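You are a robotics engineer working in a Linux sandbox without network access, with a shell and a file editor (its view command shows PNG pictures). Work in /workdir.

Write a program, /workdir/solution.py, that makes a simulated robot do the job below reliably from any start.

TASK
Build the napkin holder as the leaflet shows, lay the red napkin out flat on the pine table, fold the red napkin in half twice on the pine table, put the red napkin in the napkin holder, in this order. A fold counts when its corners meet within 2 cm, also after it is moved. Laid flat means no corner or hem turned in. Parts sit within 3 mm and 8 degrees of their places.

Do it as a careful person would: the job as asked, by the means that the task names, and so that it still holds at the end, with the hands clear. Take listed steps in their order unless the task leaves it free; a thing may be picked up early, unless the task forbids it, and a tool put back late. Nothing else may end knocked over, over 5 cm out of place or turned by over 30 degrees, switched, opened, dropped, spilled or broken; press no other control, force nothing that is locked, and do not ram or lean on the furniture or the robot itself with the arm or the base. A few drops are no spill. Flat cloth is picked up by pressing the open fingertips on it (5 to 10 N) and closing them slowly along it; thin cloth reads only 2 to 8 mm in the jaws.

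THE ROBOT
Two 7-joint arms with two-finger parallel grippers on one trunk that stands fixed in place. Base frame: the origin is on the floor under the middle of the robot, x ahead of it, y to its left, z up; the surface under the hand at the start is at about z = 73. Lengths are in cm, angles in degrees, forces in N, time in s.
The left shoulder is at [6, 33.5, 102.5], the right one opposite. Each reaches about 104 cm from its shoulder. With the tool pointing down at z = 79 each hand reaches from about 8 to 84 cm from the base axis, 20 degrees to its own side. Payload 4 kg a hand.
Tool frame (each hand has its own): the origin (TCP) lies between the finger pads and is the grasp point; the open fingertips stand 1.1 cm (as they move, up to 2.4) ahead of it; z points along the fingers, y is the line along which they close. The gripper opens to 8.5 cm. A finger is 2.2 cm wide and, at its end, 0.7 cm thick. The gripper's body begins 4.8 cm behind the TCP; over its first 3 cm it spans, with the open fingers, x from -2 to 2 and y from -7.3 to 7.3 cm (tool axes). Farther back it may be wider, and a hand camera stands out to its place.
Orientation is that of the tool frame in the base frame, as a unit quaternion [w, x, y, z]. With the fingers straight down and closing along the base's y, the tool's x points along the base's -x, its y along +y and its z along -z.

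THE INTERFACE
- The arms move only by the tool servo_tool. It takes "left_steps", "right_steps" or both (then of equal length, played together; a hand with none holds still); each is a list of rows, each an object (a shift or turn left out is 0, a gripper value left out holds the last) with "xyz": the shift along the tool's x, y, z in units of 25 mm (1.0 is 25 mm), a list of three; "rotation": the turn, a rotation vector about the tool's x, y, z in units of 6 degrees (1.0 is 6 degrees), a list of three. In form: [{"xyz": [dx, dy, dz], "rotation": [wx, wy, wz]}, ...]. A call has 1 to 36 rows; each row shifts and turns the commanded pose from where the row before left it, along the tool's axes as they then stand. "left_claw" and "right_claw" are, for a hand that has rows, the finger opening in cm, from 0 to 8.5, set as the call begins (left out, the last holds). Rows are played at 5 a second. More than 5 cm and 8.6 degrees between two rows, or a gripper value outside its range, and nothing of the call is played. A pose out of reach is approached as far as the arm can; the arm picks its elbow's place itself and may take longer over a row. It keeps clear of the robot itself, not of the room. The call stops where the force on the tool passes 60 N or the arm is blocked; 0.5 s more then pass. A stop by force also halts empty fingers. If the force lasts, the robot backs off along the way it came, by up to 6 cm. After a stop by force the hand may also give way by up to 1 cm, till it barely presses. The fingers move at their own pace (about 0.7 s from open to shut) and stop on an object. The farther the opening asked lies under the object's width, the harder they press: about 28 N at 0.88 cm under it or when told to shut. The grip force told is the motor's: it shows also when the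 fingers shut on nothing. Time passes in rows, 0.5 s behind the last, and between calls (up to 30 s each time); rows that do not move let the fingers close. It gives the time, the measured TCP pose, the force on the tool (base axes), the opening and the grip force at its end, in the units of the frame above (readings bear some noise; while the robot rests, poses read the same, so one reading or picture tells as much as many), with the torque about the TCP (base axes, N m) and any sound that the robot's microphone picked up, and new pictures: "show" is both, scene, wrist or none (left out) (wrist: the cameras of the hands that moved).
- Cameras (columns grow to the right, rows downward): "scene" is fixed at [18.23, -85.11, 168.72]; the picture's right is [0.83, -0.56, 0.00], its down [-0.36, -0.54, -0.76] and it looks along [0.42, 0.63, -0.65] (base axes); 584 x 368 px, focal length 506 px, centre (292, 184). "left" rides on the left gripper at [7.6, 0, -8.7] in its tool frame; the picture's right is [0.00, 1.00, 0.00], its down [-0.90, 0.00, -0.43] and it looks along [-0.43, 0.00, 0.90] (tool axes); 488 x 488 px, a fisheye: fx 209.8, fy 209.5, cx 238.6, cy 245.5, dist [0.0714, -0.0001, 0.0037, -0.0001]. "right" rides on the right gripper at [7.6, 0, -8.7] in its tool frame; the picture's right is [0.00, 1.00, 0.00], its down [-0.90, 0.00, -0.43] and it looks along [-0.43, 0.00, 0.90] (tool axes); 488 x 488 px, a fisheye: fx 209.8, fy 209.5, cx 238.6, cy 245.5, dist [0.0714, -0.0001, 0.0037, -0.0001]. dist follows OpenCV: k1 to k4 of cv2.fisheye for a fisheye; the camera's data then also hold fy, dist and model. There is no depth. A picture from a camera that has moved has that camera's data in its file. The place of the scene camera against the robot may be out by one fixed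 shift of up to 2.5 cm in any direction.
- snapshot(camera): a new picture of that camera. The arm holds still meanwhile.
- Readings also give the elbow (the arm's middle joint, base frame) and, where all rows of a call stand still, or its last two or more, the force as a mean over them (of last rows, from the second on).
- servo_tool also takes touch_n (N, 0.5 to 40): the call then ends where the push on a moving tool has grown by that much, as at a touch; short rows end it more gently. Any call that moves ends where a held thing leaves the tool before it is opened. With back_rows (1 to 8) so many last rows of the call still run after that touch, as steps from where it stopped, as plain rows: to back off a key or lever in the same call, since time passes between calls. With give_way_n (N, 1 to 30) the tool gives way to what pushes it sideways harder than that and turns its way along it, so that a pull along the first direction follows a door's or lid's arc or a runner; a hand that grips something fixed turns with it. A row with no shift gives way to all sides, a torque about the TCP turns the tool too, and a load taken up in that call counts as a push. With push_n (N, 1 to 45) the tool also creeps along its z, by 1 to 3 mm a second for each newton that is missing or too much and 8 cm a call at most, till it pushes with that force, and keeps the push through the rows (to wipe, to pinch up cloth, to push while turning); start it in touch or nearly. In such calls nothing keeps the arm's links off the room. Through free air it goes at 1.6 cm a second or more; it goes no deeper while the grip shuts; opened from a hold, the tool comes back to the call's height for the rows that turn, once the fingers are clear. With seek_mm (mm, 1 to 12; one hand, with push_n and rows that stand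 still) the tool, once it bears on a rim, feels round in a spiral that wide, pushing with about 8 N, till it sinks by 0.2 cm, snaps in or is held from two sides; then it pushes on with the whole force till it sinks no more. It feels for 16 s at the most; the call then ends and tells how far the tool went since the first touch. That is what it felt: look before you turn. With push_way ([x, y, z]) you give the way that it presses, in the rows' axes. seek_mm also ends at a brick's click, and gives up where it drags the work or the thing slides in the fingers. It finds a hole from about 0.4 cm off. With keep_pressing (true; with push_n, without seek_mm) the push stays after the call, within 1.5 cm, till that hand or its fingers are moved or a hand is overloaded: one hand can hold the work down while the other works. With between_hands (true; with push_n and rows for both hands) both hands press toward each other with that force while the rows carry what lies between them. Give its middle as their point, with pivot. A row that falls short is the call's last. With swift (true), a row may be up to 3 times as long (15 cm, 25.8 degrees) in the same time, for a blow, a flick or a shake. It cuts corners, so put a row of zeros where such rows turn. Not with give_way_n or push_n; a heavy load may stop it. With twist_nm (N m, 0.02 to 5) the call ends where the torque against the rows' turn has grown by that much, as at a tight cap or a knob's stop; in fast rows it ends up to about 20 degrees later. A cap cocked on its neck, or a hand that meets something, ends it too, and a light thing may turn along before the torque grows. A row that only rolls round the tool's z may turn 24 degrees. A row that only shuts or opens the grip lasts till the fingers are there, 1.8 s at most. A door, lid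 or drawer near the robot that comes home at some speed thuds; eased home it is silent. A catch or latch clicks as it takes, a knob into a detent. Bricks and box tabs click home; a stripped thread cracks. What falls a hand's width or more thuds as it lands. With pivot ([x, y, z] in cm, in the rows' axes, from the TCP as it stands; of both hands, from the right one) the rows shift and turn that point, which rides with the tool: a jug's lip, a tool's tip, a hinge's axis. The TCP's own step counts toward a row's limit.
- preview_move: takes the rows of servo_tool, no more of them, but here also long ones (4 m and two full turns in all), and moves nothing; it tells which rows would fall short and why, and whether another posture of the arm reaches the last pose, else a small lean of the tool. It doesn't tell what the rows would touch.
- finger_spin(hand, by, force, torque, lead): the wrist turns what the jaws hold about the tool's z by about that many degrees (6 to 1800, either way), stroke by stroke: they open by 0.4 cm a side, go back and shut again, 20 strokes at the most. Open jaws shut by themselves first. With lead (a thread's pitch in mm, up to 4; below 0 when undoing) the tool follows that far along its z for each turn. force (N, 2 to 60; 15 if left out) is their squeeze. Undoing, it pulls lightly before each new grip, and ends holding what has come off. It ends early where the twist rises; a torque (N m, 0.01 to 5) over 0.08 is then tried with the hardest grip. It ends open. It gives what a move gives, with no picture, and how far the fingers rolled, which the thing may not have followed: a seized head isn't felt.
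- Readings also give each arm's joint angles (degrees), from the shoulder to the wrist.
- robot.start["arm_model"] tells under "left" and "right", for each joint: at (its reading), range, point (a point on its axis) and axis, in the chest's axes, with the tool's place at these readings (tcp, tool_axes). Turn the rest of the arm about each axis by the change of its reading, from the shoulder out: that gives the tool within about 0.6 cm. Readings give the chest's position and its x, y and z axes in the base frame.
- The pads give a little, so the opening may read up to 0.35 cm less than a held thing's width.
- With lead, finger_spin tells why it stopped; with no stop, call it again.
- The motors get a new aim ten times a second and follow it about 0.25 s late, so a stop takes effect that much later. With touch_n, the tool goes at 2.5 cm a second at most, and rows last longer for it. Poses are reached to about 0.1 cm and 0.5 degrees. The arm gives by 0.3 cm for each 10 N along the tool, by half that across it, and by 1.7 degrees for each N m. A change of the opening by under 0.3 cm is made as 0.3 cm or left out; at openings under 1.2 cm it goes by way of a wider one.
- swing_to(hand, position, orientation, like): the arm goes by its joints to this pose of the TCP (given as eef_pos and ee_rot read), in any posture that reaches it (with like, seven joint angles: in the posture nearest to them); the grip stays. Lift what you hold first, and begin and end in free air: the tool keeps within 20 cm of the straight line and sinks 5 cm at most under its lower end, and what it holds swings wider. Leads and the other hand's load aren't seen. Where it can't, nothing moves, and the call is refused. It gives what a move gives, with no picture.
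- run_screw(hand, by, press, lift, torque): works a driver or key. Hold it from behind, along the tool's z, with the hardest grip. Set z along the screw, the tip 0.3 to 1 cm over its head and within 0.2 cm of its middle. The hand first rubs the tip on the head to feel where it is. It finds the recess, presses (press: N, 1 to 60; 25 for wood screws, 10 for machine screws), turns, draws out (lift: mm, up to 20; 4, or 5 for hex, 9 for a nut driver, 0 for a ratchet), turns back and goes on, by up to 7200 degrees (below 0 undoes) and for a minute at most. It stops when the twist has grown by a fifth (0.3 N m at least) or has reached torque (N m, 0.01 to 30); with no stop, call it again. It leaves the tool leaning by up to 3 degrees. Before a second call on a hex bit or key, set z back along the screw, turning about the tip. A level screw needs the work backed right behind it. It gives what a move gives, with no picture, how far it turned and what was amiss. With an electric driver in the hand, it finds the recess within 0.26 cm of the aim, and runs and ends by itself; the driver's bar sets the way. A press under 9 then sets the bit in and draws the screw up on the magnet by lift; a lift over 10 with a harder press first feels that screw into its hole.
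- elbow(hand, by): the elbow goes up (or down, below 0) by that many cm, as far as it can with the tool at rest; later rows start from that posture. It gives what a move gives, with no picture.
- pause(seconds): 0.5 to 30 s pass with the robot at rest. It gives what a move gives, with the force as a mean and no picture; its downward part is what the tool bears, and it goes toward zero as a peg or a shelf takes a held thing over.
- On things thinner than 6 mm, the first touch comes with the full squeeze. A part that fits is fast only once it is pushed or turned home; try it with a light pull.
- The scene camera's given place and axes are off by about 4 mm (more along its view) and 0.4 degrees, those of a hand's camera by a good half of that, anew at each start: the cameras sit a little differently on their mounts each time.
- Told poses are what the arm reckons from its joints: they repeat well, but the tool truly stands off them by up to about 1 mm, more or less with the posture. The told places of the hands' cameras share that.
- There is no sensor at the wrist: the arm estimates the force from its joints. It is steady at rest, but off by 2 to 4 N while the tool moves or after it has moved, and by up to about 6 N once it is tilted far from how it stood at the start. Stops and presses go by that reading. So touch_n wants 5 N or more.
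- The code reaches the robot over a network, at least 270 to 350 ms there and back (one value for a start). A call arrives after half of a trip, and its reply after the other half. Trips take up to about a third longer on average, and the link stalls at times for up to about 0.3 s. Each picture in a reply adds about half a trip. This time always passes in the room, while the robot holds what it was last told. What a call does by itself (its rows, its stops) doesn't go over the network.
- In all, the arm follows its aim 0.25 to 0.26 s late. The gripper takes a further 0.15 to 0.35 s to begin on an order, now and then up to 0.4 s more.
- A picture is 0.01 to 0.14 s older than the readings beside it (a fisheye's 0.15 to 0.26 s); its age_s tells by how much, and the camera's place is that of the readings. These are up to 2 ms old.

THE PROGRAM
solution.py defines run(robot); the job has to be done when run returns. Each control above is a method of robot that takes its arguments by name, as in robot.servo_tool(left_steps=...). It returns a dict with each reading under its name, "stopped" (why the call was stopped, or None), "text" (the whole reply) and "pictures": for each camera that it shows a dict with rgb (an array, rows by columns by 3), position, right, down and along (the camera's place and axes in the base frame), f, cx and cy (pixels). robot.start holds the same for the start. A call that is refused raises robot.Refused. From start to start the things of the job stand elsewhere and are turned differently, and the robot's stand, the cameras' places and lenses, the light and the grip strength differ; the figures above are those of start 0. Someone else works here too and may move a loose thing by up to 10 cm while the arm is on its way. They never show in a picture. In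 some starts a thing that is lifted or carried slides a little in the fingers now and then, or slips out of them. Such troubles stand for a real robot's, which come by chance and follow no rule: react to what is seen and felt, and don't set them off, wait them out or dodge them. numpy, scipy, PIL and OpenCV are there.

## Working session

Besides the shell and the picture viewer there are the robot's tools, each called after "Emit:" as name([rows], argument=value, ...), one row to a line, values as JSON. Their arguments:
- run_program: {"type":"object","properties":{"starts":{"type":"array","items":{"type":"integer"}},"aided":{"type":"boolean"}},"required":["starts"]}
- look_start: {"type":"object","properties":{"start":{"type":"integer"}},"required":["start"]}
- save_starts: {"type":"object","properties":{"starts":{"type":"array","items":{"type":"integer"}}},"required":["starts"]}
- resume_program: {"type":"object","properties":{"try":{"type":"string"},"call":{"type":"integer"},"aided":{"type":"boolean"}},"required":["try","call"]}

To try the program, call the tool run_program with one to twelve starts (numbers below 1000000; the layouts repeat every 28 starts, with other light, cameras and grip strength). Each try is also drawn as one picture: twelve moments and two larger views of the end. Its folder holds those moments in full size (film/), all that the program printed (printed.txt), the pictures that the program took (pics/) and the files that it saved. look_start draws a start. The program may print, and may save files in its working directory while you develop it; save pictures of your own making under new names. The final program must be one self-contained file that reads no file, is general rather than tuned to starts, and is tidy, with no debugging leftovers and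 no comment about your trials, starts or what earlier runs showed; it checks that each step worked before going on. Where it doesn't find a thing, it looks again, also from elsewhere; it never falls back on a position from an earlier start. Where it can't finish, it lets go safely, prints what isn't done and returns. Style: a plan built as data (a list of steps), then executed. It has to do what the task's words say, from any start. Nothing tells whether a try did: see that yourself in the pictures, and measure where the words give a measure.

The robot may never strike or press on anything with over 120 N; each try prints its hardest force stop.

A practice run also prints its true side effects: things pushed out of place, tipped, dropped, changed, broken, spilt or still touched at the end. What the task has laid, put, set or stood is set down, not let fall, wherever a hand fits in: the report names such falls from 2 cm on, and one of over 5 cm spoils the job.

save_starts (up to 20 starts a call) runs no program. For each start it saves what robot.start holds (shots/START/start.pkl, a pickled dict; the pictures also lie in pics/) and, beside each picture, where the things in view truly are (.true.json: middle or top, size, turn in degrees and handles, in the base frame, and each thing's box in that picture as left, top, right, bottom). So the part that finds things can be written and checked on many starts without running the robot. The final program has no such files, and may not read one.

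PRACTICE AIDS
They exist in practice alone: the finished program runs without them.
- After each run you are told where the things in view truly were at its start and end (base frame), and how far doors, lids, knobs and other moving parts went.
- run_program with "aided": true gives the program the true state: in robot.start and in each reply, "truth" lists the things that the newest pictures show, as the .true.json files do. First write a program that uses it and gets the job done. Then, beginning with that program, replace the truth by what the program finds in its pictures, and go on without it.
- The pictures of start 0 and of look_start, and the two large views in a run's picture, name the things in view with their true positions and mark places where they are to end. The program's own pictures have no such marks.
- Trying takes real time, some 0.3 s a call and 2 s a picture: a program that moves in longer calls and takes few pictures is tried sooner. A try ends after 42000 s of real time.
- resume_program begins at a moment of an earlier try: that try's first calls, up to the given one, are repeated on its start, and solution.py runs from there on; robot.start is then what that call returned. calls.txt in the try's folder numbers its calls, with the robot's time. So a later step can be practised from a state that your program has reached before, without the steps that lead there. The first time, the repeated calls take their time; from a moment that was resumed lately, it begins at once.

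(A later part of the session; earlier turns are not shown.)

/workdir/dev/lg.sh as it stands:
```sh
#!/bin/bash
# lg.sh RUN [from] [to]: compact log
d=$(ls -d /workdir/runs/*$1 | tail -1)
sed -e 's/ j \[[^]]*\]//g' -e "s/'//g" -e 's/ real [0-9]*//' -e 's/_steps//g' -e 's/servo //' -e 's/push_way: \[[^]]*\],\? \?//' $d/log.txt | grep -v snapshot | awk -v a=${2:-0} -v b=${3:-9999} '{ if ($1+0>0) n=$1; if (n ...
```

```bash
cd /workdir && W=200 bash dev/lg.sh 048_start301 119 154 | grep -v "right: [1-5]}" | cut -c1-130; W=200 bash dev/lg.sh 046_start20 30 84 | grep -v "right: [1-5]}"| cut -c1-130; W=200 bash dev/lg.sh 046_start7 33 50 | grep -v "right: [1-5]}"| cut -c1-130;  W=200 bash dev/lg.sh 048_start295 72 87 | grep -v "right: [1-5]}"| cut -c1-130
```

```text
119 {right: 9, touch_n: 8} t 239.6  | r [74.9, -22.0, 79.44] w 3.12 g 30.8 F [1.2, -0.5, 2.0]
   >> level rise -0.01
   >> holder [ 0.1  -0.16  0.09] 0.8
124 {right: 11, touch_n: 15} t 248.0  | r [77.48, -24.64, 79.35] w 3.12 g 30.7 F [-4.3, -2.4, 7.5]
   >> inserted drawn 0.0 [ 0.02 -0.01  0.69] None
128 {right: 3, touch_n: 8} t 254.2  | r [75.16, -22.12, 79.53] w 3.12 g 30.7 F [-0.4, -0.9, -1.8]
   >> level rise 0.0
   >> holder [0.02 0.07 0.15] 0.9
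133 {right: 11, touch_n: 15} t 262.7  | r [77.58, -24.62, 79.34] w 3.12 g 30.9 F [-4.9, -1.8, 8.7]
   >> inserted drawn 0.0 [ 0.07 -0.09  0.68] None
137 {right: 3, touch_n: 8} t 268.9  | r [75.19, -21.8, 79.58] w 3.12 g 30.6 F [0.0, -0.6, -1.5]
   >> level rise -0.03
   >> holder [0.03 0.01 0.19] 0.87
142 {right: 11, touch_n: 15} t 277.3  | r [78.05, -24.61, 79.41] w 3.12 g 31.1 F [-2.3, -2.9, 10.6]
   >> inserted drawn 0.0 [ 0.19 -0.19  0.8 ] None
146 {right: 4, touch_n: 8} t 284.3  | r [75.15, -21.83, 79.54] w 3.12 g 30.6 F [1.4, -1.0, -1.5]
   >> level rise 0.02
   >> holder [ 0.06 -0.    0.06] 0.9
151 {right: 11, touch_n: 15} t 294.2  | r [77.36, -24.53, 78.83] w 3.12 g 30.0 F [0.6, -1.0, -2.7]
   >> inserted drawn 0.0 [ 0.05 -0.03 -0.04] None
153 {right: 4, right_claw: 4.32} t 298.2  | r [77.4, -24.56, 78.61] w 4.37 g 0.0 F [-0.7, -1.4, -2.5]
30 {right: 15} t 77.0  | r [75.81, -9.27, 84.32] w 0.6 g 39.4 F [1.3, -0.1, 0.5]
31 {right: 8, touch_n: 8} t 79.6  | r [75.86, -9.31, 80.37] w 0.6 g 39.5 F [1.1, 0.0, 5.8]
   >> level rise 0.28
   >> holder [ 0.07 -0.05 -0.05] 0.85
36 {right: 14, touch_n: 15} t 88.6  | r [78.69, -9.36, 80.16] w 0.6 g 39.1 F [5.0, -0.5, 9.6]
   >> inserted drawn 3.2 [0.27 0.08 0.76] None
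40 {right: 3, touch_n: 8} t 95.8  | r [72.85, -10.05, 80.23] w 0.6 g 39.2 F [0.6, -0.1, 2.7]
   >> level rise -0.03
   >> holder [-0.04  0.32 -0.18] 0.33
44 {right: 15} t 103.2  | r [58.21, -17.55, 96.57] w 0.6 g 39.1 F [1.2, 0.0, 0.3]
   >> find holder 0.96 [ 0.11  0.07  0.15 -0.19 -0.06 -0.13] [70.28 -9.86]
48 {right: 14} t 109.6  | r [75.59, -9.34, 84.6] w 0.6 g 40.0 F [-0.7, -0.1, -0.1]
49 {right: 8, touch_n: 8} t 112.2  | r [75.43, -9.37, 80.22] w 0.6 g 39.3 F [1.5, -0.4, 1.5]
   >> level rise -0.02
   >> holder [-0.    0.    0.01] 0.84
54 {right: 13, touch_n: 15} t 120.9  | r [78.73, -9.16, 80.21] w 0.6 g 39.4 F [7.1, 0.8, 7.8]
   >> inserted drawn 2.8 [ 0.46 -0.06  0.86] None
58 {right: 4, touch_n: 8} t 127.0 stopped in row 4 (right hand): the force on the tool changed by as much as was asked; the  | r [
   >> level rise 0.84
   >> holder [-0.43 -0.05 -0.23] 0.97
63 {right: 11, touch_n: 15} t 135.3  | r [77.82, -9.73, 80.78] w 0.6 g 38.9 F [-0.2, -1.0, 10.3]
   >> inserted drawn 0.0 [-0.    0.07  0.57] None
66 {right: 16} t 142.7  | r [63.53, -14.67, 85.42] w 0.6 g 39.7 F [-1.0, -0.9, 2.2]
67 {right: 8, touch_n: 8} t 145.4  | r [63.49, -14.78, 81.06] w 0.6 g 39.1 F [-1.0, -1.0, 2.8]
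69 {right: 4, right_claw: 3.1} t 149.6  | r [63.53, -14.75, 81.03] w 3.08 g 0.1 F [0.8, -0.5, 1.7]
   >> back lean 30 3.1 0 0 0 -4
71 {right: 3, right_claw: 8.5} t 154.2  | r [60.02, -24.98, 85.69] w 8.53 g 0.1 F [1.1, -1.0, 2.2]
73 {right: 3, right_claw: 8.5} t 156.2  | r [57.71, -16.23, 85.85] w 8.53 g 0.1 F [0.7, 0.3, 3.2]
   >> close [-0.0, 0.0, -0.0] y1 t0/0 m0.78
75 {right: 4, right_claw: 3.1} t 159.6  | r [62.98, -14.78, 83.47] w 3.16 g 0.1 F [0.7, -1.8, 2.5]
76 {right: 7, touch_n: 8} t 161.9  | r [62.97, -14.83, 79.82] w 3.16 g 0.1 F [0.8, -0.3, 3.2]
77 {right: 5, right_claw: 0.0} t 164.3  | r [62.97, -14.85, 79.82] w 0.6 g 39.5 F [1.1, -0.2, 3.3]
79 {right: 17} t 171.2  | r [72.36, -10.17, 84.39] w 0.6 g 38.7 F [0.9, 0.6, 0.5]
80 {right: 9, touch_n: 8} t 173.9  | r [72.29, -10.27, 79.94] w 0.6 g 39.3 F [0.2, 0.3, 1.6]
   >> level rise 0.0
   >> holder [ 0.04 -0.02  0.08] 0.99
33 {right: 9, touch_n: 8} t 89.3  | r [70.93, -14.89, 79.91] w 0.59 g 40.2 F [0.7, 0.2, 0.8]
   >> level rise 0.0
   >> holder [-0.26  0.01 -0.15] 0.88
38 {right: 12, touch_n: 15} t 98.0  | r [76.55, -15.54, 79.65] w 0.59 g 40.5 F [2.5, 2.3, 6.9]
   >> inserted drawn 0.0 [0.05 0.07 0.59] None
42 {right: 4, touch_n: 8} t 105.0  | r [70.64, -14.89, 79.9] w 0.59 g 40.3 F [0.8, 0.9, 2.2]
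   >> level rise 0.0
   >> holder [ 0.06  0.02 -0.11] 0.97
47 {right: 12, touch_n: 15} t 113.7  | r [76.51, -15.74, 79.07] w 0.59 g 39.6 F [0.5, 0.7, 3.6]
   >> inserted drawn 0.0 [-0.04 -0.12  0.01] None
49 {right: 4, right_claw: 1.79} t 117.5  | r [76.52, -15.74, 79.06] w 1.8 g 0.0 F [1.3, 0.7, 2.9]
72 {right: 8, touch_n: 8} t 161.9  | r [69.87, 0.65, 79.94] w 0.6 g 25.3 F [0.5, 1.4, 0.3]
   >> level rise -0.01
   >> holder [-0.03  0.01 -0.  ] 0.99
77 {right: 12, touch_n: 15} t 169.3 stopped in row 6 (right hand): the force on the tool changed by as much as was asked; the  | r
   >> inserted drawn 0.0 [ 0.01 -0.61  1.72] stopped in row 6 (right hand): the force on the tool changed by as much as was asked;
80 {right: 3, touch_n: 8} t 174.3 stopped in row 3 (right hand): the force on the tool changed by as much as was asked; the  | r [
   >> level rise 1.1
   >> holder [ 0.11  0.09 -0.12] 0.98
85 {right: 12, touch_n: 15} t 182.8  | r [70.77, 6.46, 80.1] w 0.6 g 25.2 F [0.1, -0.3, 0.5]
   >> inserted drawn 0.0 [ 0.04 -0.07 -0.02] None
87 {right: 4, right_claw: 1.8} t 187.1  | r [70.75, 6.49, 80.1] w 1.8 g 0.0 F [0.4, 0.1, -0.8]
```

```bash
cd /workdir && cat dev/t_f2.py; python dev/t_f2.py 048 F1 19 0.08
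```

```text
exec(open('/workdir/dev/off.py').read())
import re
run=sys.argv[1]; tag=sys.argv[2]; ims=[]
for d in sorted(glob.glob(f'/workdir/runs/{run}_*')):
    for l in open(d+'/log.txt'):
        m=re.match(rf'\s+>> {tag} (\d+) (.*)',l)
        if not m: continue
        n=int(m[1]); pics,t=pickle.load(open(f'{d}/pic_{n:03d}.pkl','rb')); v=mkview(pics['left'],mount=np.load(d+'/mount.npy'))
        nap=[x for x in t if 'red napkin' in x['name']][0]
        im=top(v,np.array(nap['centre'][:2]),float(sys.argv[3]) if len(sys.argv)>3 else 11,float(sys.argv[4]) if len(sys.argv)>4 else 0.06,73.35 if tag!='END' else 76.2)
        cv2.putText(im,d.split('start')[-1]+f' {n} '+m[2][:8],(3,14),0,0.5,(255,0,0),1); ims.append(im)
cv2.imwrite('/workdir/v/a.png',montage(ims,4)); print(len(ims))
10
```

View /workdir/v/a.png

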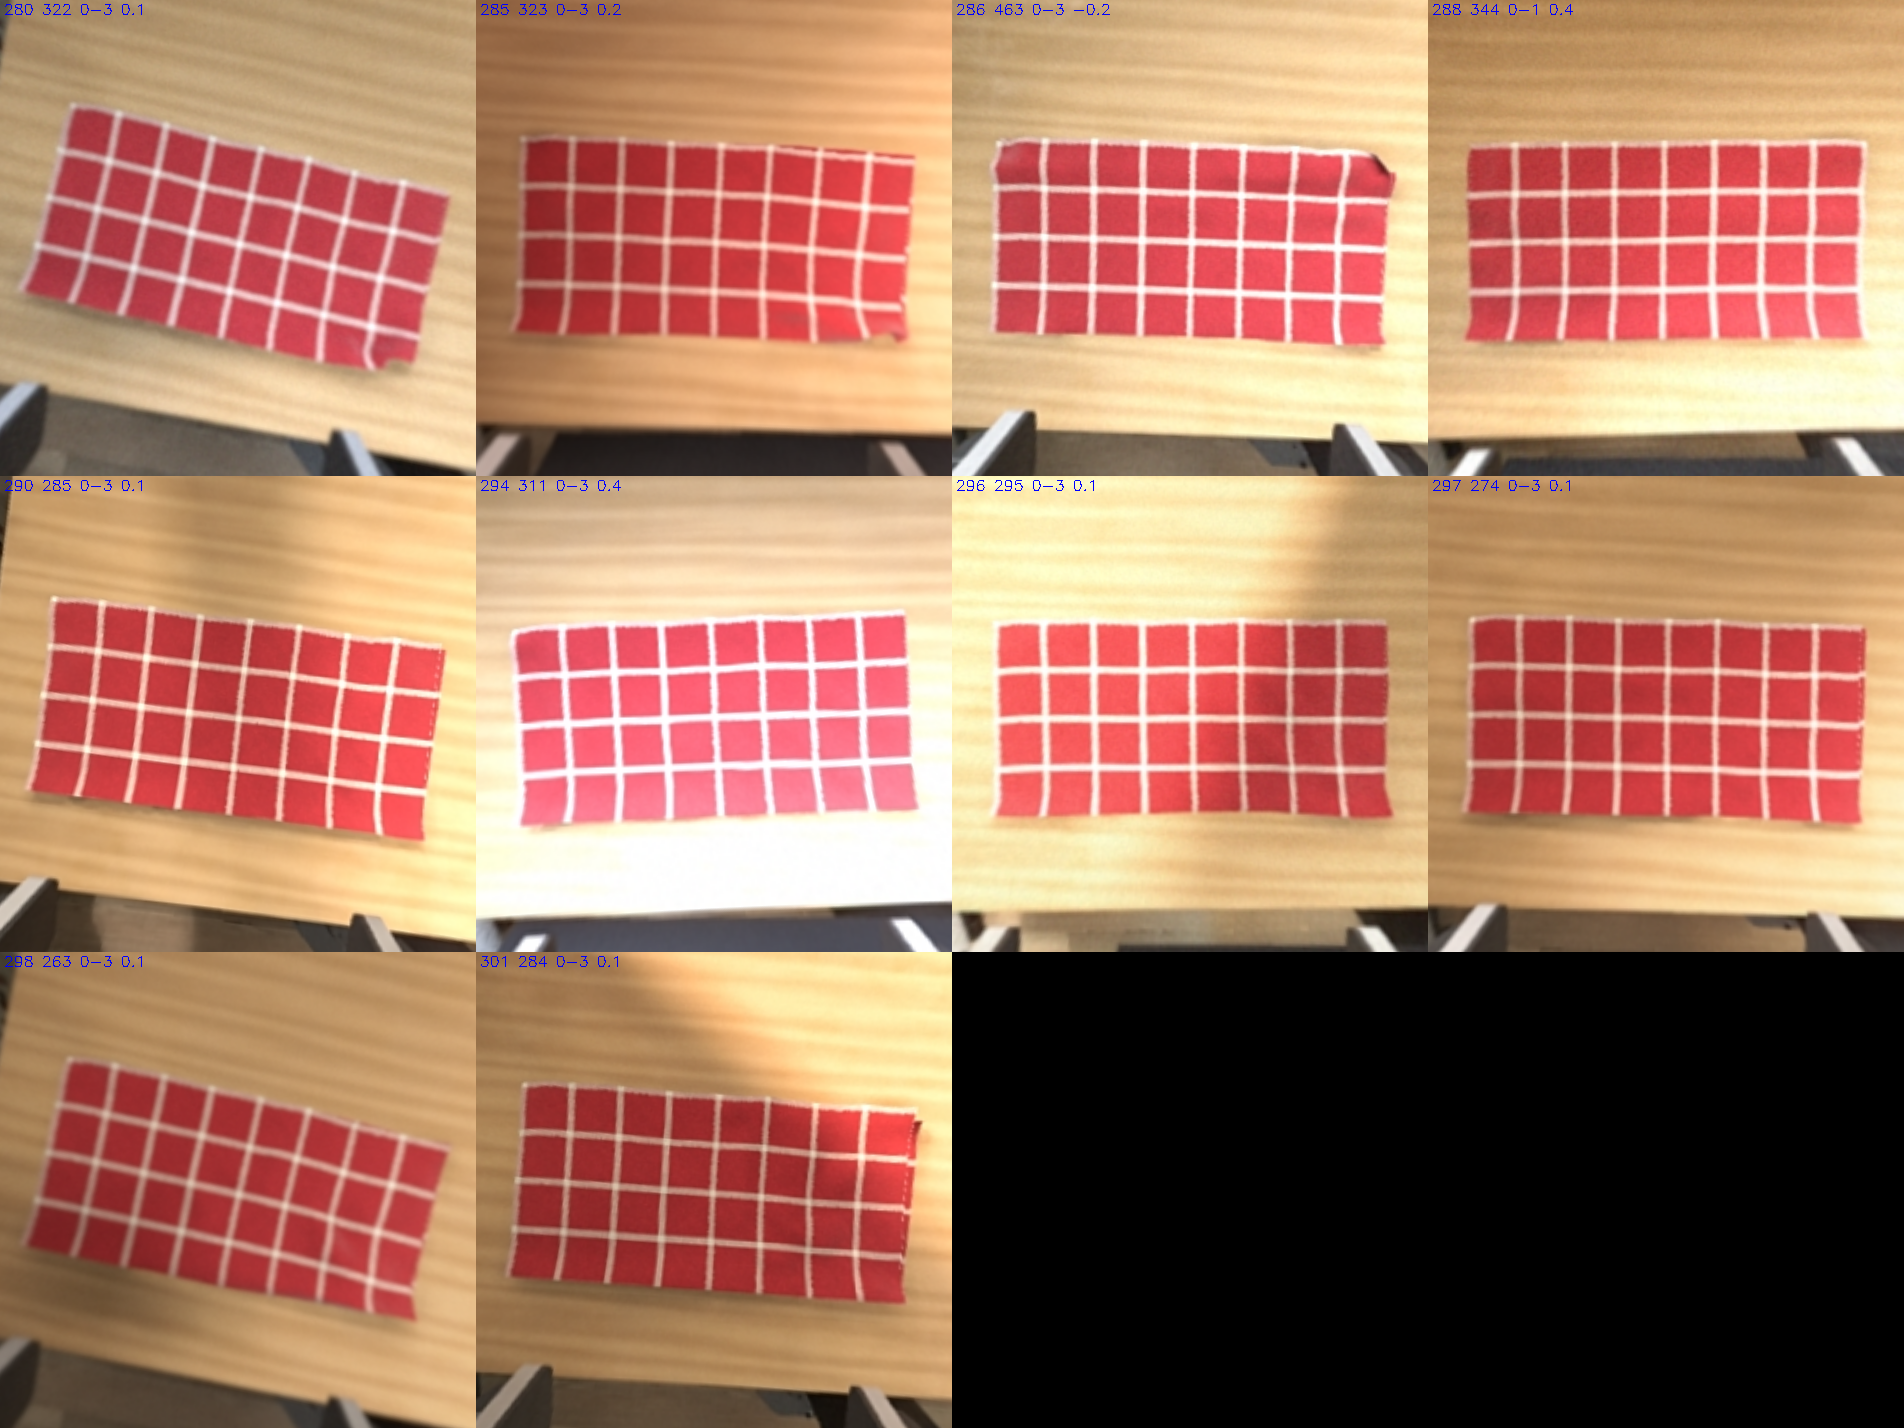

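```bash
cd /workdir && ls && wc -l src/*.py && cat src/g_build.py
```

```text
__pycache__
dev
montage.py
pics
runs
shots
solution.py
src
start0
tab.py
v
   152 src/a_base.py
   166 src/b_rig.py
   138 src/c_view.py
   107 src/d_holder.py
   214 src/e_parts.py
    90 src/f_grips.py
   449 src/g_build.py
   240 src/h_napkin.py
   336 src/i_cloth.py
   166 src/j_fold.py
    52 src/k_plan.py
  2110 total


# ---------------------------------------------------------------- building the holder

LEAFLET_FOOT = 16.3
TABLE_FRONT = -40.5
CARRY_FOOT = 83.0
PLAIN_MATCH = 0.62
LOOSE_TILT = 4


def sheet(frame, xs, ys, height):
    """Points, a centimetre apart, on a surface given in a holder's axes."""
    x, y = (values.ravel() for values in np.meshgrid(np.arange(xs[0], xs[1] + 1), np.arange(ys[0], ys[1] + 1)))
    return np.c_[x, y, height(x) + 0 * x] @ turn(UP, frame.yaw).T + at(frame.middle, 0)


class Builder:
    """Finds the base and the loose parts with the right hand's camera and sets the parts in their sockets."""
    hand = "right"

    def __init__(self, rig):
        self.rig = rig
        self.holder = self.frame = self.lost_at = None
        self.loose, self.filled, self.mistaken, self.last_grips = [], [], [], {}

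    def goal(self, socket, holder=None):
        shape, holder = FENCE if socket in SLOTS else TREE, holder or self.holder
        yaw = holder.yaw + (90 if socket == "back" else 0)
        return Part(shape, holder.socket(socket) - SOCKET_DEPTH * UP, turn(UP, yaw))

    def seated(self, holder=None):
        return [self.goal(socket, holder) for socket in self.filled]

    def others(self, part=None):
        return [other for other in self.loose if other is not part] + self.seated()

    def on_holder(self, part, margin=0.0):
        return np.abs(self.holder.local(part.middle)).max() < HOLDER_HALF + margin

    def supports(self, part):
        """The levels on which a part may rest where it is."""
        if any(norm((part.foot - self.holder.socket(name))[:2]) < 1.2 for name in (*SLOTS, *HOLES)):
            return HOLDER_TOP - SOCKET_DEPTH, HOLDER_TOP
        return SUPPORTS[2:] if self.on_holder(part, 0.5) else SUPPORTS[:2]

    # ---- looking

    def refit(self, views, holder, held=(), **options):
        """The base's refined place and how well it fits, leaving out what parts hide of it."""
        parts = [*self.loose, *self.seated(holder), *held]
        return fit_holder([hide(view, parts) if parts else view for view in views], holder, self.filled, **options)

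    def find_holder(self, hand=hand):
        """Finds the base; the first time with each hand, opposite views of it also correct that camera's mount."""
        calibrate, side = not self.rig.mounts[hand].any(), 1 if hand == "left" else -1
        for spot in ((63, 12 * side - 4), (63, -8 * side - 4), (50, 26 * side - 4), (75, -10), (45, -5)):
            first = self.rig.look_down(hand, at(spot, 107))
            holder, share = self.refit([first], search_holder(first, spot, 26, self.filled))
            if share < 0.35:
                continue
            out = bearing(hand, holder.middle)
            stands = ((0, 5, 90), (-2, -4, -90)) if calibrate else ((-10, 4, 0),)
            views = [self.rig.look_down(hand, holder.point(x, y * side, 100), out + yaw * side) for x, y, yaw in stands]
            holder, share = self.refit([first, *views], holder, calibrate=calibrate)
            dbg('find holder', round(share, 2), np.round(first.mount, 2), np.round(holder.middle, 2))
            if share > 0.45:
                self.rig.mounts[hand] = first.mount
                self.holder, self.frame = holder, self.frame or holder
                return
        raise Trouble("the holder's base isn't to be seen")

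    def socket_is_there(self, socket, grip, spin):
        """Refines the base's place from a look at the socket, past the part that is held just above the base."""
        goal = self.goal(socket).spun(spin)
        p, R = grip.tool(goal)
        way = [(self.rig.place(self.hand) + 1.2 * UP, R)]
        way += [(p - 3.2 * toward(split_attitude(R)[0]) + 2 * UP, R)] if goal.shape is TREE else []
        self.rig.follow({self.hand: way}, step=1.2)
        view = self.rig.view(self.hand)
        judged = [socket] if goal.shape is TREE else EDGE_NAMES
        holder, share = self.refit([view], self.holder, [grip.part(goal.shape, *view.tool)], judged=judged)
        dbg('holder', np.round(np.r_[holder.middle - self.holder.middle, holder.yaw - self.holder.yaw], 2), round(share, 2))
        if share > 0.45:
            self.holder = holder
        return share > 0.45

    def table_only(self, view):
        pixels = np.stack(np.indices(view.clear.shape)[::-1], -1)
        spots = self.frame.local(view.on_level(pixels, TABLE_Z))
        view.clear[(spots[..., 0] > LEAFLET_FOOT) & (np.abs(spots[..., 1] + 9) < 24) | (spots[..., 0] < TABLE_FRONT)] = 0
        return view

    def survey(self, shape):
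        """Looks for all loose parts, from other and other places till one of this shape is plainly among them."""
        grid = Grid(self.frame.point(-10, -18), 40, 0.4)
        spots = self.frame.local(grid.points(0))
        allowed = (spots[..., 0] > TABLE_FRONT) & (spots[..., 0] < LEAFLET_FOOT + 1)
        rounds = [((6, -20), (-4, -34), (-16, -16)), ((-12, -6), (4, 4), (-18, 10)),
                  ((-26, -22), (-26, -42), (-8, -50)), ((8, -34), (8, -48), (-6, -26))]
        if self.lost_at is not None:
            rounds.insert(0, self.frame.local(self.lost_at) + ((2, -8), (-12, -4), (-3, 8)))
        self.lost_at, best = None, (0.0, [])
        for places in rounds:
            views = [self.rig.look_down(self.hand, self.frame.point(*place, 102), claw=WIDE) for place in places]
            self.loose = []
            holder, share = self.refit(views, search_holder(views[0], self.holder.middle, 12, self.filled))
            self.holder = holder if share > 0.5 else self.holder
            views = [self.table_only(view) for view in views]
            for kind, sockets in ((TREE, HOLES), (FENCE, SLOTS)):
                wanted = len(set(sockets) - set(self.filled))
                parts = find_parts(views, kind, grid, allowed, self.others()) if wanted else []
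                self.loose += [part for part in parts
                               if all(norm(part.middle - spot) > 2 for spot in self.mistaken)][:wanted]
            dbg('survey', *[cmp(part, SPY.truth) for part in self.loose] if SPY.truth else [round(part.match, 2) for part in self.loose])
            match = max((part.match for part in self.loose if part.shape is shape), default=0.0)
            best = max(best, (match, self.loose), key=lambda found: found[0])
            if match > PLAIN_MATCH:
                break
        self.loose = best[1]
        if not self.loose:
            raise Trouble(f"no loose {shape.name} is to be seen")

    def two_views(self, p, R):
        """Pictures from beside and from behind a tool pose, where the hand then stays."""
        behind = p - 8 * R[:, 2] - 2 * R[:, 0]
        behind[2] = max(behind[2], 85.5)
        beside = min((behind + 9 * side * R[:, 1] for side in (-1, 1)), key=lambda q: stretch(self.hand, q, R))
        views = []
        for spot in (at(beside, behind[2]), behind):
            self.rig.travel(self.hand, spot, R, height=86.0, claw=WIDE)
            views.append(self.table_only(self.rig.view(self.hand)))
        return views

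    def stands_in(self, views, socket):
        """Whether the pictures show a part upright in the socket."""
        goal = self.goal(socket)
        others = [other for other in self.others() if norm(other.foot - goal.foot) > 1]
        level = fit_part(views, goal, others, LEVEL_WAYS, (2.0, 1.0))
        free = fit_part(views, level, others, blurs=(2.0, 1.0))
        dbg('stands', socket, np.round(level.foot - goal.foot, 2), round(level.match, 2), round(free.tilt), round(free.match, 2))
        tipped = free.tilt > 9 and free.match > level.match + goal.shape.doubt
        return norm(level.foot - goal.foot) < 0.7 and level.match > (0.3 if goal.shape is FENCE else 0.6) and not tipped

    # ---- choosing how to hold a part

    def obstacles(self, part=None):
        """Points on the other parts, the base, the board under it and the leaflet behind it."""
        return np.concatenate([other.points(other.shape.corners) for other in self.others(part)] + [
            sheet(self.holder, (-13, 13), (-13, 13), lambda x: HOLDER_TOP),
            sheet(self.frame, (-15, 15), (-31, 14), lambda x: SUPPORTS[1]),
            sheet(self.frame, (17, 35), (-31, 13), lambda x: TABLE_Z + 1.37 * (x - LEAFLET_FOOT))])

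    def best_pick(self, part, grip, opening, obstacles, spins=(0,), most_tilt=0, hand=hand):
        """The easiest of the ways to have the hand on a part with this grip, or None if none is in reach."""
        obstacles = obstacles[np.linalg.norm(obstacles - part.middle, axis=1) < 25]
        picks = []
        for spin in spins:
            for tilt in sorted(range(-most_tilt, most_tilt + 1), key=abs):
                pick = Pick(part, grip, opening, spin, tilt)
                p, R = pick.tool(part)
                if reachable(hand, p + 2 * UP, R):
                    room = min(gripper_gaps((obstacles - p - lift * UP) @ R, gripper_boxes(opening)).min(initial=9)
                               for lift in (0, 1.5, 3))
                    roll = abs(wrap(split_attitude(R)[0] - bearing(hand, p)))
                    pick.cost = abs(tilt) / 2 + roll / 90 + 30 * max(0.15 - room, 0) - min(room, 1.5)
                    picks.append(pick)
                    break
        return cheapest(picks)

    def plan_fit(self, parts, socket):
        """How to take one of these upright parts, and how the hand then stands at the socket."""
        goal, plans = self.goal(socket), []
        spins, may_tilt = ((0, 180), 1) if goal.shape is FENCE else (range(0, 360, 15), 0)
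        for lean in (0, 10, 20, 30, 40):
            grip = upright_grip(goal.shape, lean)
            end = self.best_pick(goal, grip, grip.width + 1.2, self.obstacles(), spins, 12 * may_tilt)
            for part, more in itertools.product(parts if end else (), (2.4, 1.4)):
                pick = self.best_pick(part, grip, grip.width + more, self.obstacles(part), spins, 24 * may_tilt)
                if pick:
                    plans.append((pick.cost + 2 * end.cost + (lean / 20) ** 2 / 2 - more / 2, pick, end))
        if not plans:
            raise Trouble(f"no {goal.shape.name} can be brought to the {socket} socket")
        return min(plans, key=lambda plan: plan[0])[1:]

    # ---- handling

    def take(self, pick):
        """Looks closely, grips the part and lifts it. Gives the grip, or None if the part isn't in the hand."""
        rig, hand, expected = self.rig, self.hand, pick.part
        views = self.two_views(*pick.tool(expected))
        part = like(settle(views, expected, self.others(expected), self.supports(expected)), expected)
        dbg('close', cmp(part, SPY.truth) if SPY.truth else part.match)
        self.loose.remove(expected)
        if part.match < 0.55:
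            self.mistaken.append(expected.middle)
            self.loose = []
            return None
        if norm(part.middle - expected.middle) > 1.5 or norm(rotation_vector(part.axes @ expected.axes.T)) > 20:
            self.loose.append(part)
            return None
        p, R = pick.tool(part)
        rig.move(hand, drawn_in(hand, p + 3.6 * UP, R), R, claw=pick.opening, step=1.5)
        rig.follow({hand: [(p + 2 * UP, R), (p, R)]}, step=0.6, touch_n=8)
        if norm(rig.place(hand) - p) < 0.4:
            rig.stay([hand], 5, claw=0)
        if pick.grip.holds(rig.opening(hand)):
            here, now = rig.pose(hand)
            grip = Grip(pick.grip.point + (here - p) @ now * (1, 0, 1) @ pick.grip.axes.T, pick.grip.axes,
                        rig.opening(hand))
            rig.follow({hand: [(here + 2 * UP, now), (drawn_in(hand, here + 6 * UP, now), now)]}, step=2)
            if grip.holds(rig.opening(hand)):
                return grip
        self.lose(hand, pick.opening)
        return None

    def lose(self, hand, opening):
        """Opens a hand that has lost its part, and has the parts looked for from there."""
        self.loose, self.lost_at = [], self.rig.place(hand)
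        self.let_go(hand, opening)

    def let_go(self, hand, opening):
        self.rig.stay([hand], 4, claw=min(opening, WIDE))
        p, R = self.rig.pose(hand)
        clear = p - 2.5 * R[:, 2] + UP
        self.rig.follow({hand: [(drawn_in(hand, clear, R), R), (drawn_in(hand, clear + 4 * UP, R), R)]}, step=2)

    def bring_down(self, hand, grip, p, R, high=True):
        """Carries the held part to a pose till it bears on something; tells whether it is still held."""
        if high:
            self.rig.travel(hand, p + 4.5 * UP, R, height=p[2] + CARRY_FOOT - HOLDER_TOP)
        else:
            self.rig.travel(hand, p + 1.5 * UP, R, height=p[2] + 1.5)
        if grip.holds(self.rig.opening(hand)):
            self.rig.follow({hand: [(p + 0.9 * UP, R), (p + 0.45 * UP, R), (p + 0.1 * UP, R)]}, step=0.6, touch_n=8)
        return grip.holds(self.rig.opening(hand))

    def level(self, grip, socket, spin, high):
        """Presses the held part flat on the base beside its socket, which undoes any slide in the fingers."""
        rig, hand, goal = self.rig, self.hand, self.goal(socket)
        inward = unit(self.holder.point(0, 0, goal.foot[2]) - goal.foot) * (6.0 if goal.shape is FENCE else 3.6)
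        p, R = grip.tool(goal.spun(spin).moved(inward + SOCKET_DEPTH * UP))
        if not self.bring_down(hand, grip, p, R, high):
            return None
        rig.stay([hand], 4, push_n=12, push_way=downward(R))
        rise = rig.place(hand)[2] - p[2]
        dbg('level rise', round(rise, 2))
        if not grip.holds(rig.opening(hand)):
            return None
        return Grip(grip.point + UP * np.clip(rise, -0.6, 1.2), grip.axes, grip.width)

    def insert(self, grip, socket, end):
        """Sets the held part into its socket and lets go; tells whether it went all the way down."""
        rig, hand, high = self.rig, self.hand, True
        for offset in (0.0, 0.0, 0.3, -0.3):
            width, grip = grip.width, self.level(grip, socket, end.spin, high)
            if grip is None:
                self.lose(hand, width + 1.2)
                return False
            high = not self.socket_is_there(socket, grip, end.spin)
            if high:
                self.find_holder()
                continue
            goal = self.goal(socket).spun(end.spin)
            goal = goal.moved(offset * goal.axes[:, 0])
            way = min((edge_first(goal, grip, side, min(abs(end.tilt), LOOSE_TILT)) for side in (-1, 1)),
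                      key=lambda way: stretch(hand, *way[0]))
            # Where the arm is too short to right the part, the part draws the base nearer.
            drawn = drawn_in(hand, *way[-1]) - way[-1][0]
            way = [(drawn_in(hand, p, R), R) for p, R in way]
            rig.follow({hand: [(way[0][0] + 0.7 * UP, way[0][1]), way[0]]}, step=1.5)
            stopped = rig.follow({hand: way[1:]}, step=0.4, swivel=4, touch_n=15)
            if not stopped:
                self.holder = Holder(self.holder.middle + drawn[:2], self.holder.yaw)
                rig.stay([hand], 3, push_n=8, push_way=downward(way[-1][1]))
            dbg('inserted', 'drawn', round(norm(drawn), 1), np.round(rig.place(hand) - way[-1][0], 2), stopped)
            home = not stopped and abs(rig.place(hand)[2] - way[-1][0][2]) < 0.25
            if home or not grip.holds(rig.opening(hand)):
                (self.let_go if home else self.lose)(hand, width + 1.2)
                return home
            rig.shift(hand, 1.5 * UP, step=0.5)
        self.set_down(hand, grip, end.part.shape)
        return False

    def set_down(self, hand, grip, shape, poses=None):
        """Puts the held part on the base's free middle, upright unless other poses are given."""
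        spots = [self.holder.point(x, y) for x, y in ((0, 0), (-4, 4), (-4, -4), (-8, 0))]
        poses = poses or [Part(shape, spot, np.eye(3)) for spot in spots]
        spins = range(0, 360, 15) if poses[0].tilt < 45 else (0,)
        pick = cheapest(self.best_pick(pose, grip, grip.width + 1.5, self.obstacles(), spins, hand=hand) for pose in poses)
        if pick is None:
            raise Trouble(f"there is no place in reach to set the {shape.name} down")
        p, R = pick.tool(pick.part)
        if self.bring_down(hand, grip, p, R):
            self.rig.stay([hand], 4, push_n=8, push_way=downward(R))
            self.loose.append(replace(pick.part.spun(pick.spin), match=1.0))
            self.let_go(hand, grip.width + 2.5)
        else:
            self.lose(hand, grip.width + 2.5)

    def draw_nearer(self, part):
        """Sets the shut fingertips on a lying part that can't be gripped where it is, and draws it toward the arm."""
        rig, hand, out = self.rig, self.hand, bearing(self.hand, part.middle)
        spot = part.points((0, 0, 1.8)) if part.shape is FENCE else part.points((0, 0, 2.2)) + 2.2 * toward(out)
        poses = [(touching(spot, R, 0.0, spot[2]), R) for R in (attitude(out, lean, out) for lean in range(0, 50, 5))]
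        poses = [(p, R) for p, R in poses if reachable(hand, p + 2 * UP, R)]
        if not poses:
            raise Trouble(f"a lying {part.shape.name} is out of reach")
        p, R = poses[0]
        pressing = {"push_n": 5.0, "push_way": downward(R)} if part.shape is FENCE else {}
        rig.travel(hand, p + 4 * UP, R, claw=0.0)
        rig.move(hand, p, R, step=0.4, touch_n=6)
        rig.shift(hand, -7 * toward(out), step=0.5, **pressing or {"touch_n": 8})
        self.lose(hand, 0.0)

    def stand_tree(self, part):
        """Takes a lying tree from its tip's side and stands it up, or first lays it so that this can be done."""
        def pick_of(tree, lean, facing=0):
            return self.best_pick(tree, lying_tree_grip(tree, lean, facing), 5.6, self.obstacles(part))

        pick = cheapest(pick_of(part, lean) for lean in (0, -20, -35) if part.tilt + lean < 72)
        directly = pick is not None and pick.cost < 3
        if not directly:
            pick = cheapest(pick_of(part, lean, facing) for lean in (-15, 0, 15, 30) for facing in (0, 180))
        if pick is None:
            self.draw_nearer(part)
            return
        dbg('stand tree', directly, pick.cost)
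        grip = self.take(pick)
        if grip is not None:
            laid = [resting(TREE, 104, yaw, self.holder.point(-5, 0), HOLDER_TOP) for yaw in range(0, 360, 15)]
            laid = [like(tree, part.moved(0, UP * heading(tree.axes[:, 2]) - UP * heading(part.axes[:, 2])))
                    for tree in laid if (again := pick_of(tree, -35)) and again.cost < 1]
            self.set_down(self.hand, grip, TREE, None if directly else laid)

    def stand_fence(self, part):
        """Lifts a lying fence by its edges and hands it to the other hand, which stands it up."""
        rig, giver, taker = self.rig, self.hand, OTHER[self.hand]
        picks = []
        for end, facing, lean, opening in itertools.product((1, -1), (1, -1), (0, 10, -10, 20, -20), (6.0, 5.2)):
            pick = self.best_pick(part, lying_fence_grip(part, end, facing, lean), opening, self.obstacles(part))
            if pick and self.meeting(pick.grip):
                pick.cost += abs(lean) / 10 + self.meeting(pick.grip)[0] - opening / 2
                picks.append(pick)
        if not picks:
            self.draw_nearer(part)
            return
        grip = self.take(cheapest(picks))
        if grip is None:
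            return
        _, fence, second = self.meeting(grip) or self.meeting(cheapest(picks).grip)
        p, R = second.tool(fence)
        rig.travel(giver, *grip.tool(fence), height=90)
        fence = grip.part(FENCE, *rig.pose(giver))
        p, R = second.tool(fence)
        rig.travel(taker, p - 8 * R[:, 2], R, height=96, claw=3.0)
        stopped = rig.move(taker, p, R, step=0.6, touch_n=8)
        if not stopped and grip.holds(rig.opening(giver)):
            rig.stay([taker], 5, claw=0)
        if second.holds(rig.opening(taker)):
            rig.stay([giver], 4, claw=6.5)
            here, now = rig.pose(giver)
            rig.follow({giver: [(here - 8 * now[:, 2], now), PARK[giver]]})
            self.set_down(taker, second, FENCE)
            rig.park(taker)
            return
        self.let_go(taker, 3.0)
        rig.park(taker)
        self.set_down(giver, grip, FENCE, [resting(FENCE, tilt, yaw, self.holder.middle, HOLDER_TOP)
                                           for tilt in (97 * np.sign(-grip.axes[1, 2]),) for yaw in range(0, 360, 15)])

    def meeting(self, grip):
        """The cost and the fence's pose at which the hands can best meet on it, and the second hand's grip."""
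        first = upright_grip(FENCE, 30, along=-1.6)
        spin = turn(UP, 0 if grip.point[0] > 0 else 180)
        second = Grip(spin @ first.point, spin @ first.axes, first.width)
        meetings = []
        for yaw, roll in itertools.product(range(0, 360, 20), (-75, -60, -45, 45, 60, 75)):
            fence = Part(FENCE, self.holder.point(-6, 0, 88) * (1, 0.5, 1), turn(UP, yaw) @ turn((1, 0, 0), roll))
            tools = {self.hand: grip.tool(fence), OTHER[self.hand]: second.tool(fence)}
            apart = wrist_of(*tools["left"])[1] - wrist_of(*tools["right"])[1]
            if apart > 20 and all(reachable(hand, p, R, 68) and R[2, 2] < -0.2 and R[2, 0] > -0.4
                                  for hand, (p, R) in tools.items()):
                rolls = [abs(wrap(split_attitude(R)[0] - bearing(hand, p))) for hand, (p, R) in tools.items()]
                meetings.append((max(rolls) / 60 - apart / 20, fence, second))
        return min(meetings, key=lambda meeting: meeting[0], default=None)

    def fill(self, socket):
        """Sets a part in the socket, looking for the parts anew whenever something goes amiss."""
        shape = self.goal(socket).shape
        for _ in range(12):
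            if socket in self.filled:
                break
            self.rig.unwind(self.hand, 50)
            if not any(part.shape is shape for part in self.loose):
                self.survey(shape)
            parts = [part for part in self.loose if part.shape is shape]
            parts = [part for part in parts if part.match > PLAIN_MATCH] or parts
            parts = [part for part in parts if self.on_holder(part)] or parts
            upright = [part for part in parts if part.tilt < 45]
            if not upright:
                (self.stand_fence if shape is FENCE else self.stand_tree)(parts[0])
                continue
            pick, end = self.plan_fit(upright, socket)
            dbg(socket, 'lean', round(norm(split_attitude(pick.grip.axes)[1])), round(pick.opening, 1), pick.spin, pick.tilt, end.spin, end.tilt)
            grip = self.take(pick)
            if grip is None:
                continue
            if self.insert(grip, socket, end):
                self.last_grips[socket] = grip, end.spin
                self.inspect(socket)
        return socket in self.filled

    def inspect(self, socket, again=True):
        """Looks closely at a socket and notes whether its part stands in it."""
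        grip, spin = self.last_grips[socket]
        views = self.two_views(*grip.tool(self.goal(socket).spun(spin)))
        self.filled = [other for other in self.filled if other != socket]
        holder, share = self.refit(views, self.holder, [self.goal(socket)])
        dbg('inspect', round(share, 2))
        if share < 0.3 and again:
            self.find_holder()
            return self.inspect(socket, again=False)
        self.holder = holder
        if self.stands_in(views, socket):
            self.filled, self.mistaken = self.filled + [socket], []
        else:
            self.loose, self.lost_at = [], self.holder.socket(socket)

    def begin(self):
        """Finds the bare base with either hand's camera."""
        for hand in HANDS:
            self.rig.park(OTHER[hand])
            self.find_holder(hand)
        return True

    def is_complete(self):
        """Looks whether all parts still stand in their sockets."""
        self.rig.park(OTHER[self.hand])
        self.find_holder()
        views = [self.rig.look_down(self.hand, self.holder.point(-6, y, 96), claw=WIDE) for y in (5, -5)]
        for socket in [socket for socket in self.filled if not self.stands_in(views, socket)]:
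            self.inspect(socket)
        self.rig.park(self.hand)
        return len(self.filled) == len(SLOTS) + len(HOLES)


def cheapest(picks):
    return min(filter(None, picks), key=lambda pick: pick.cost, default=None)
```

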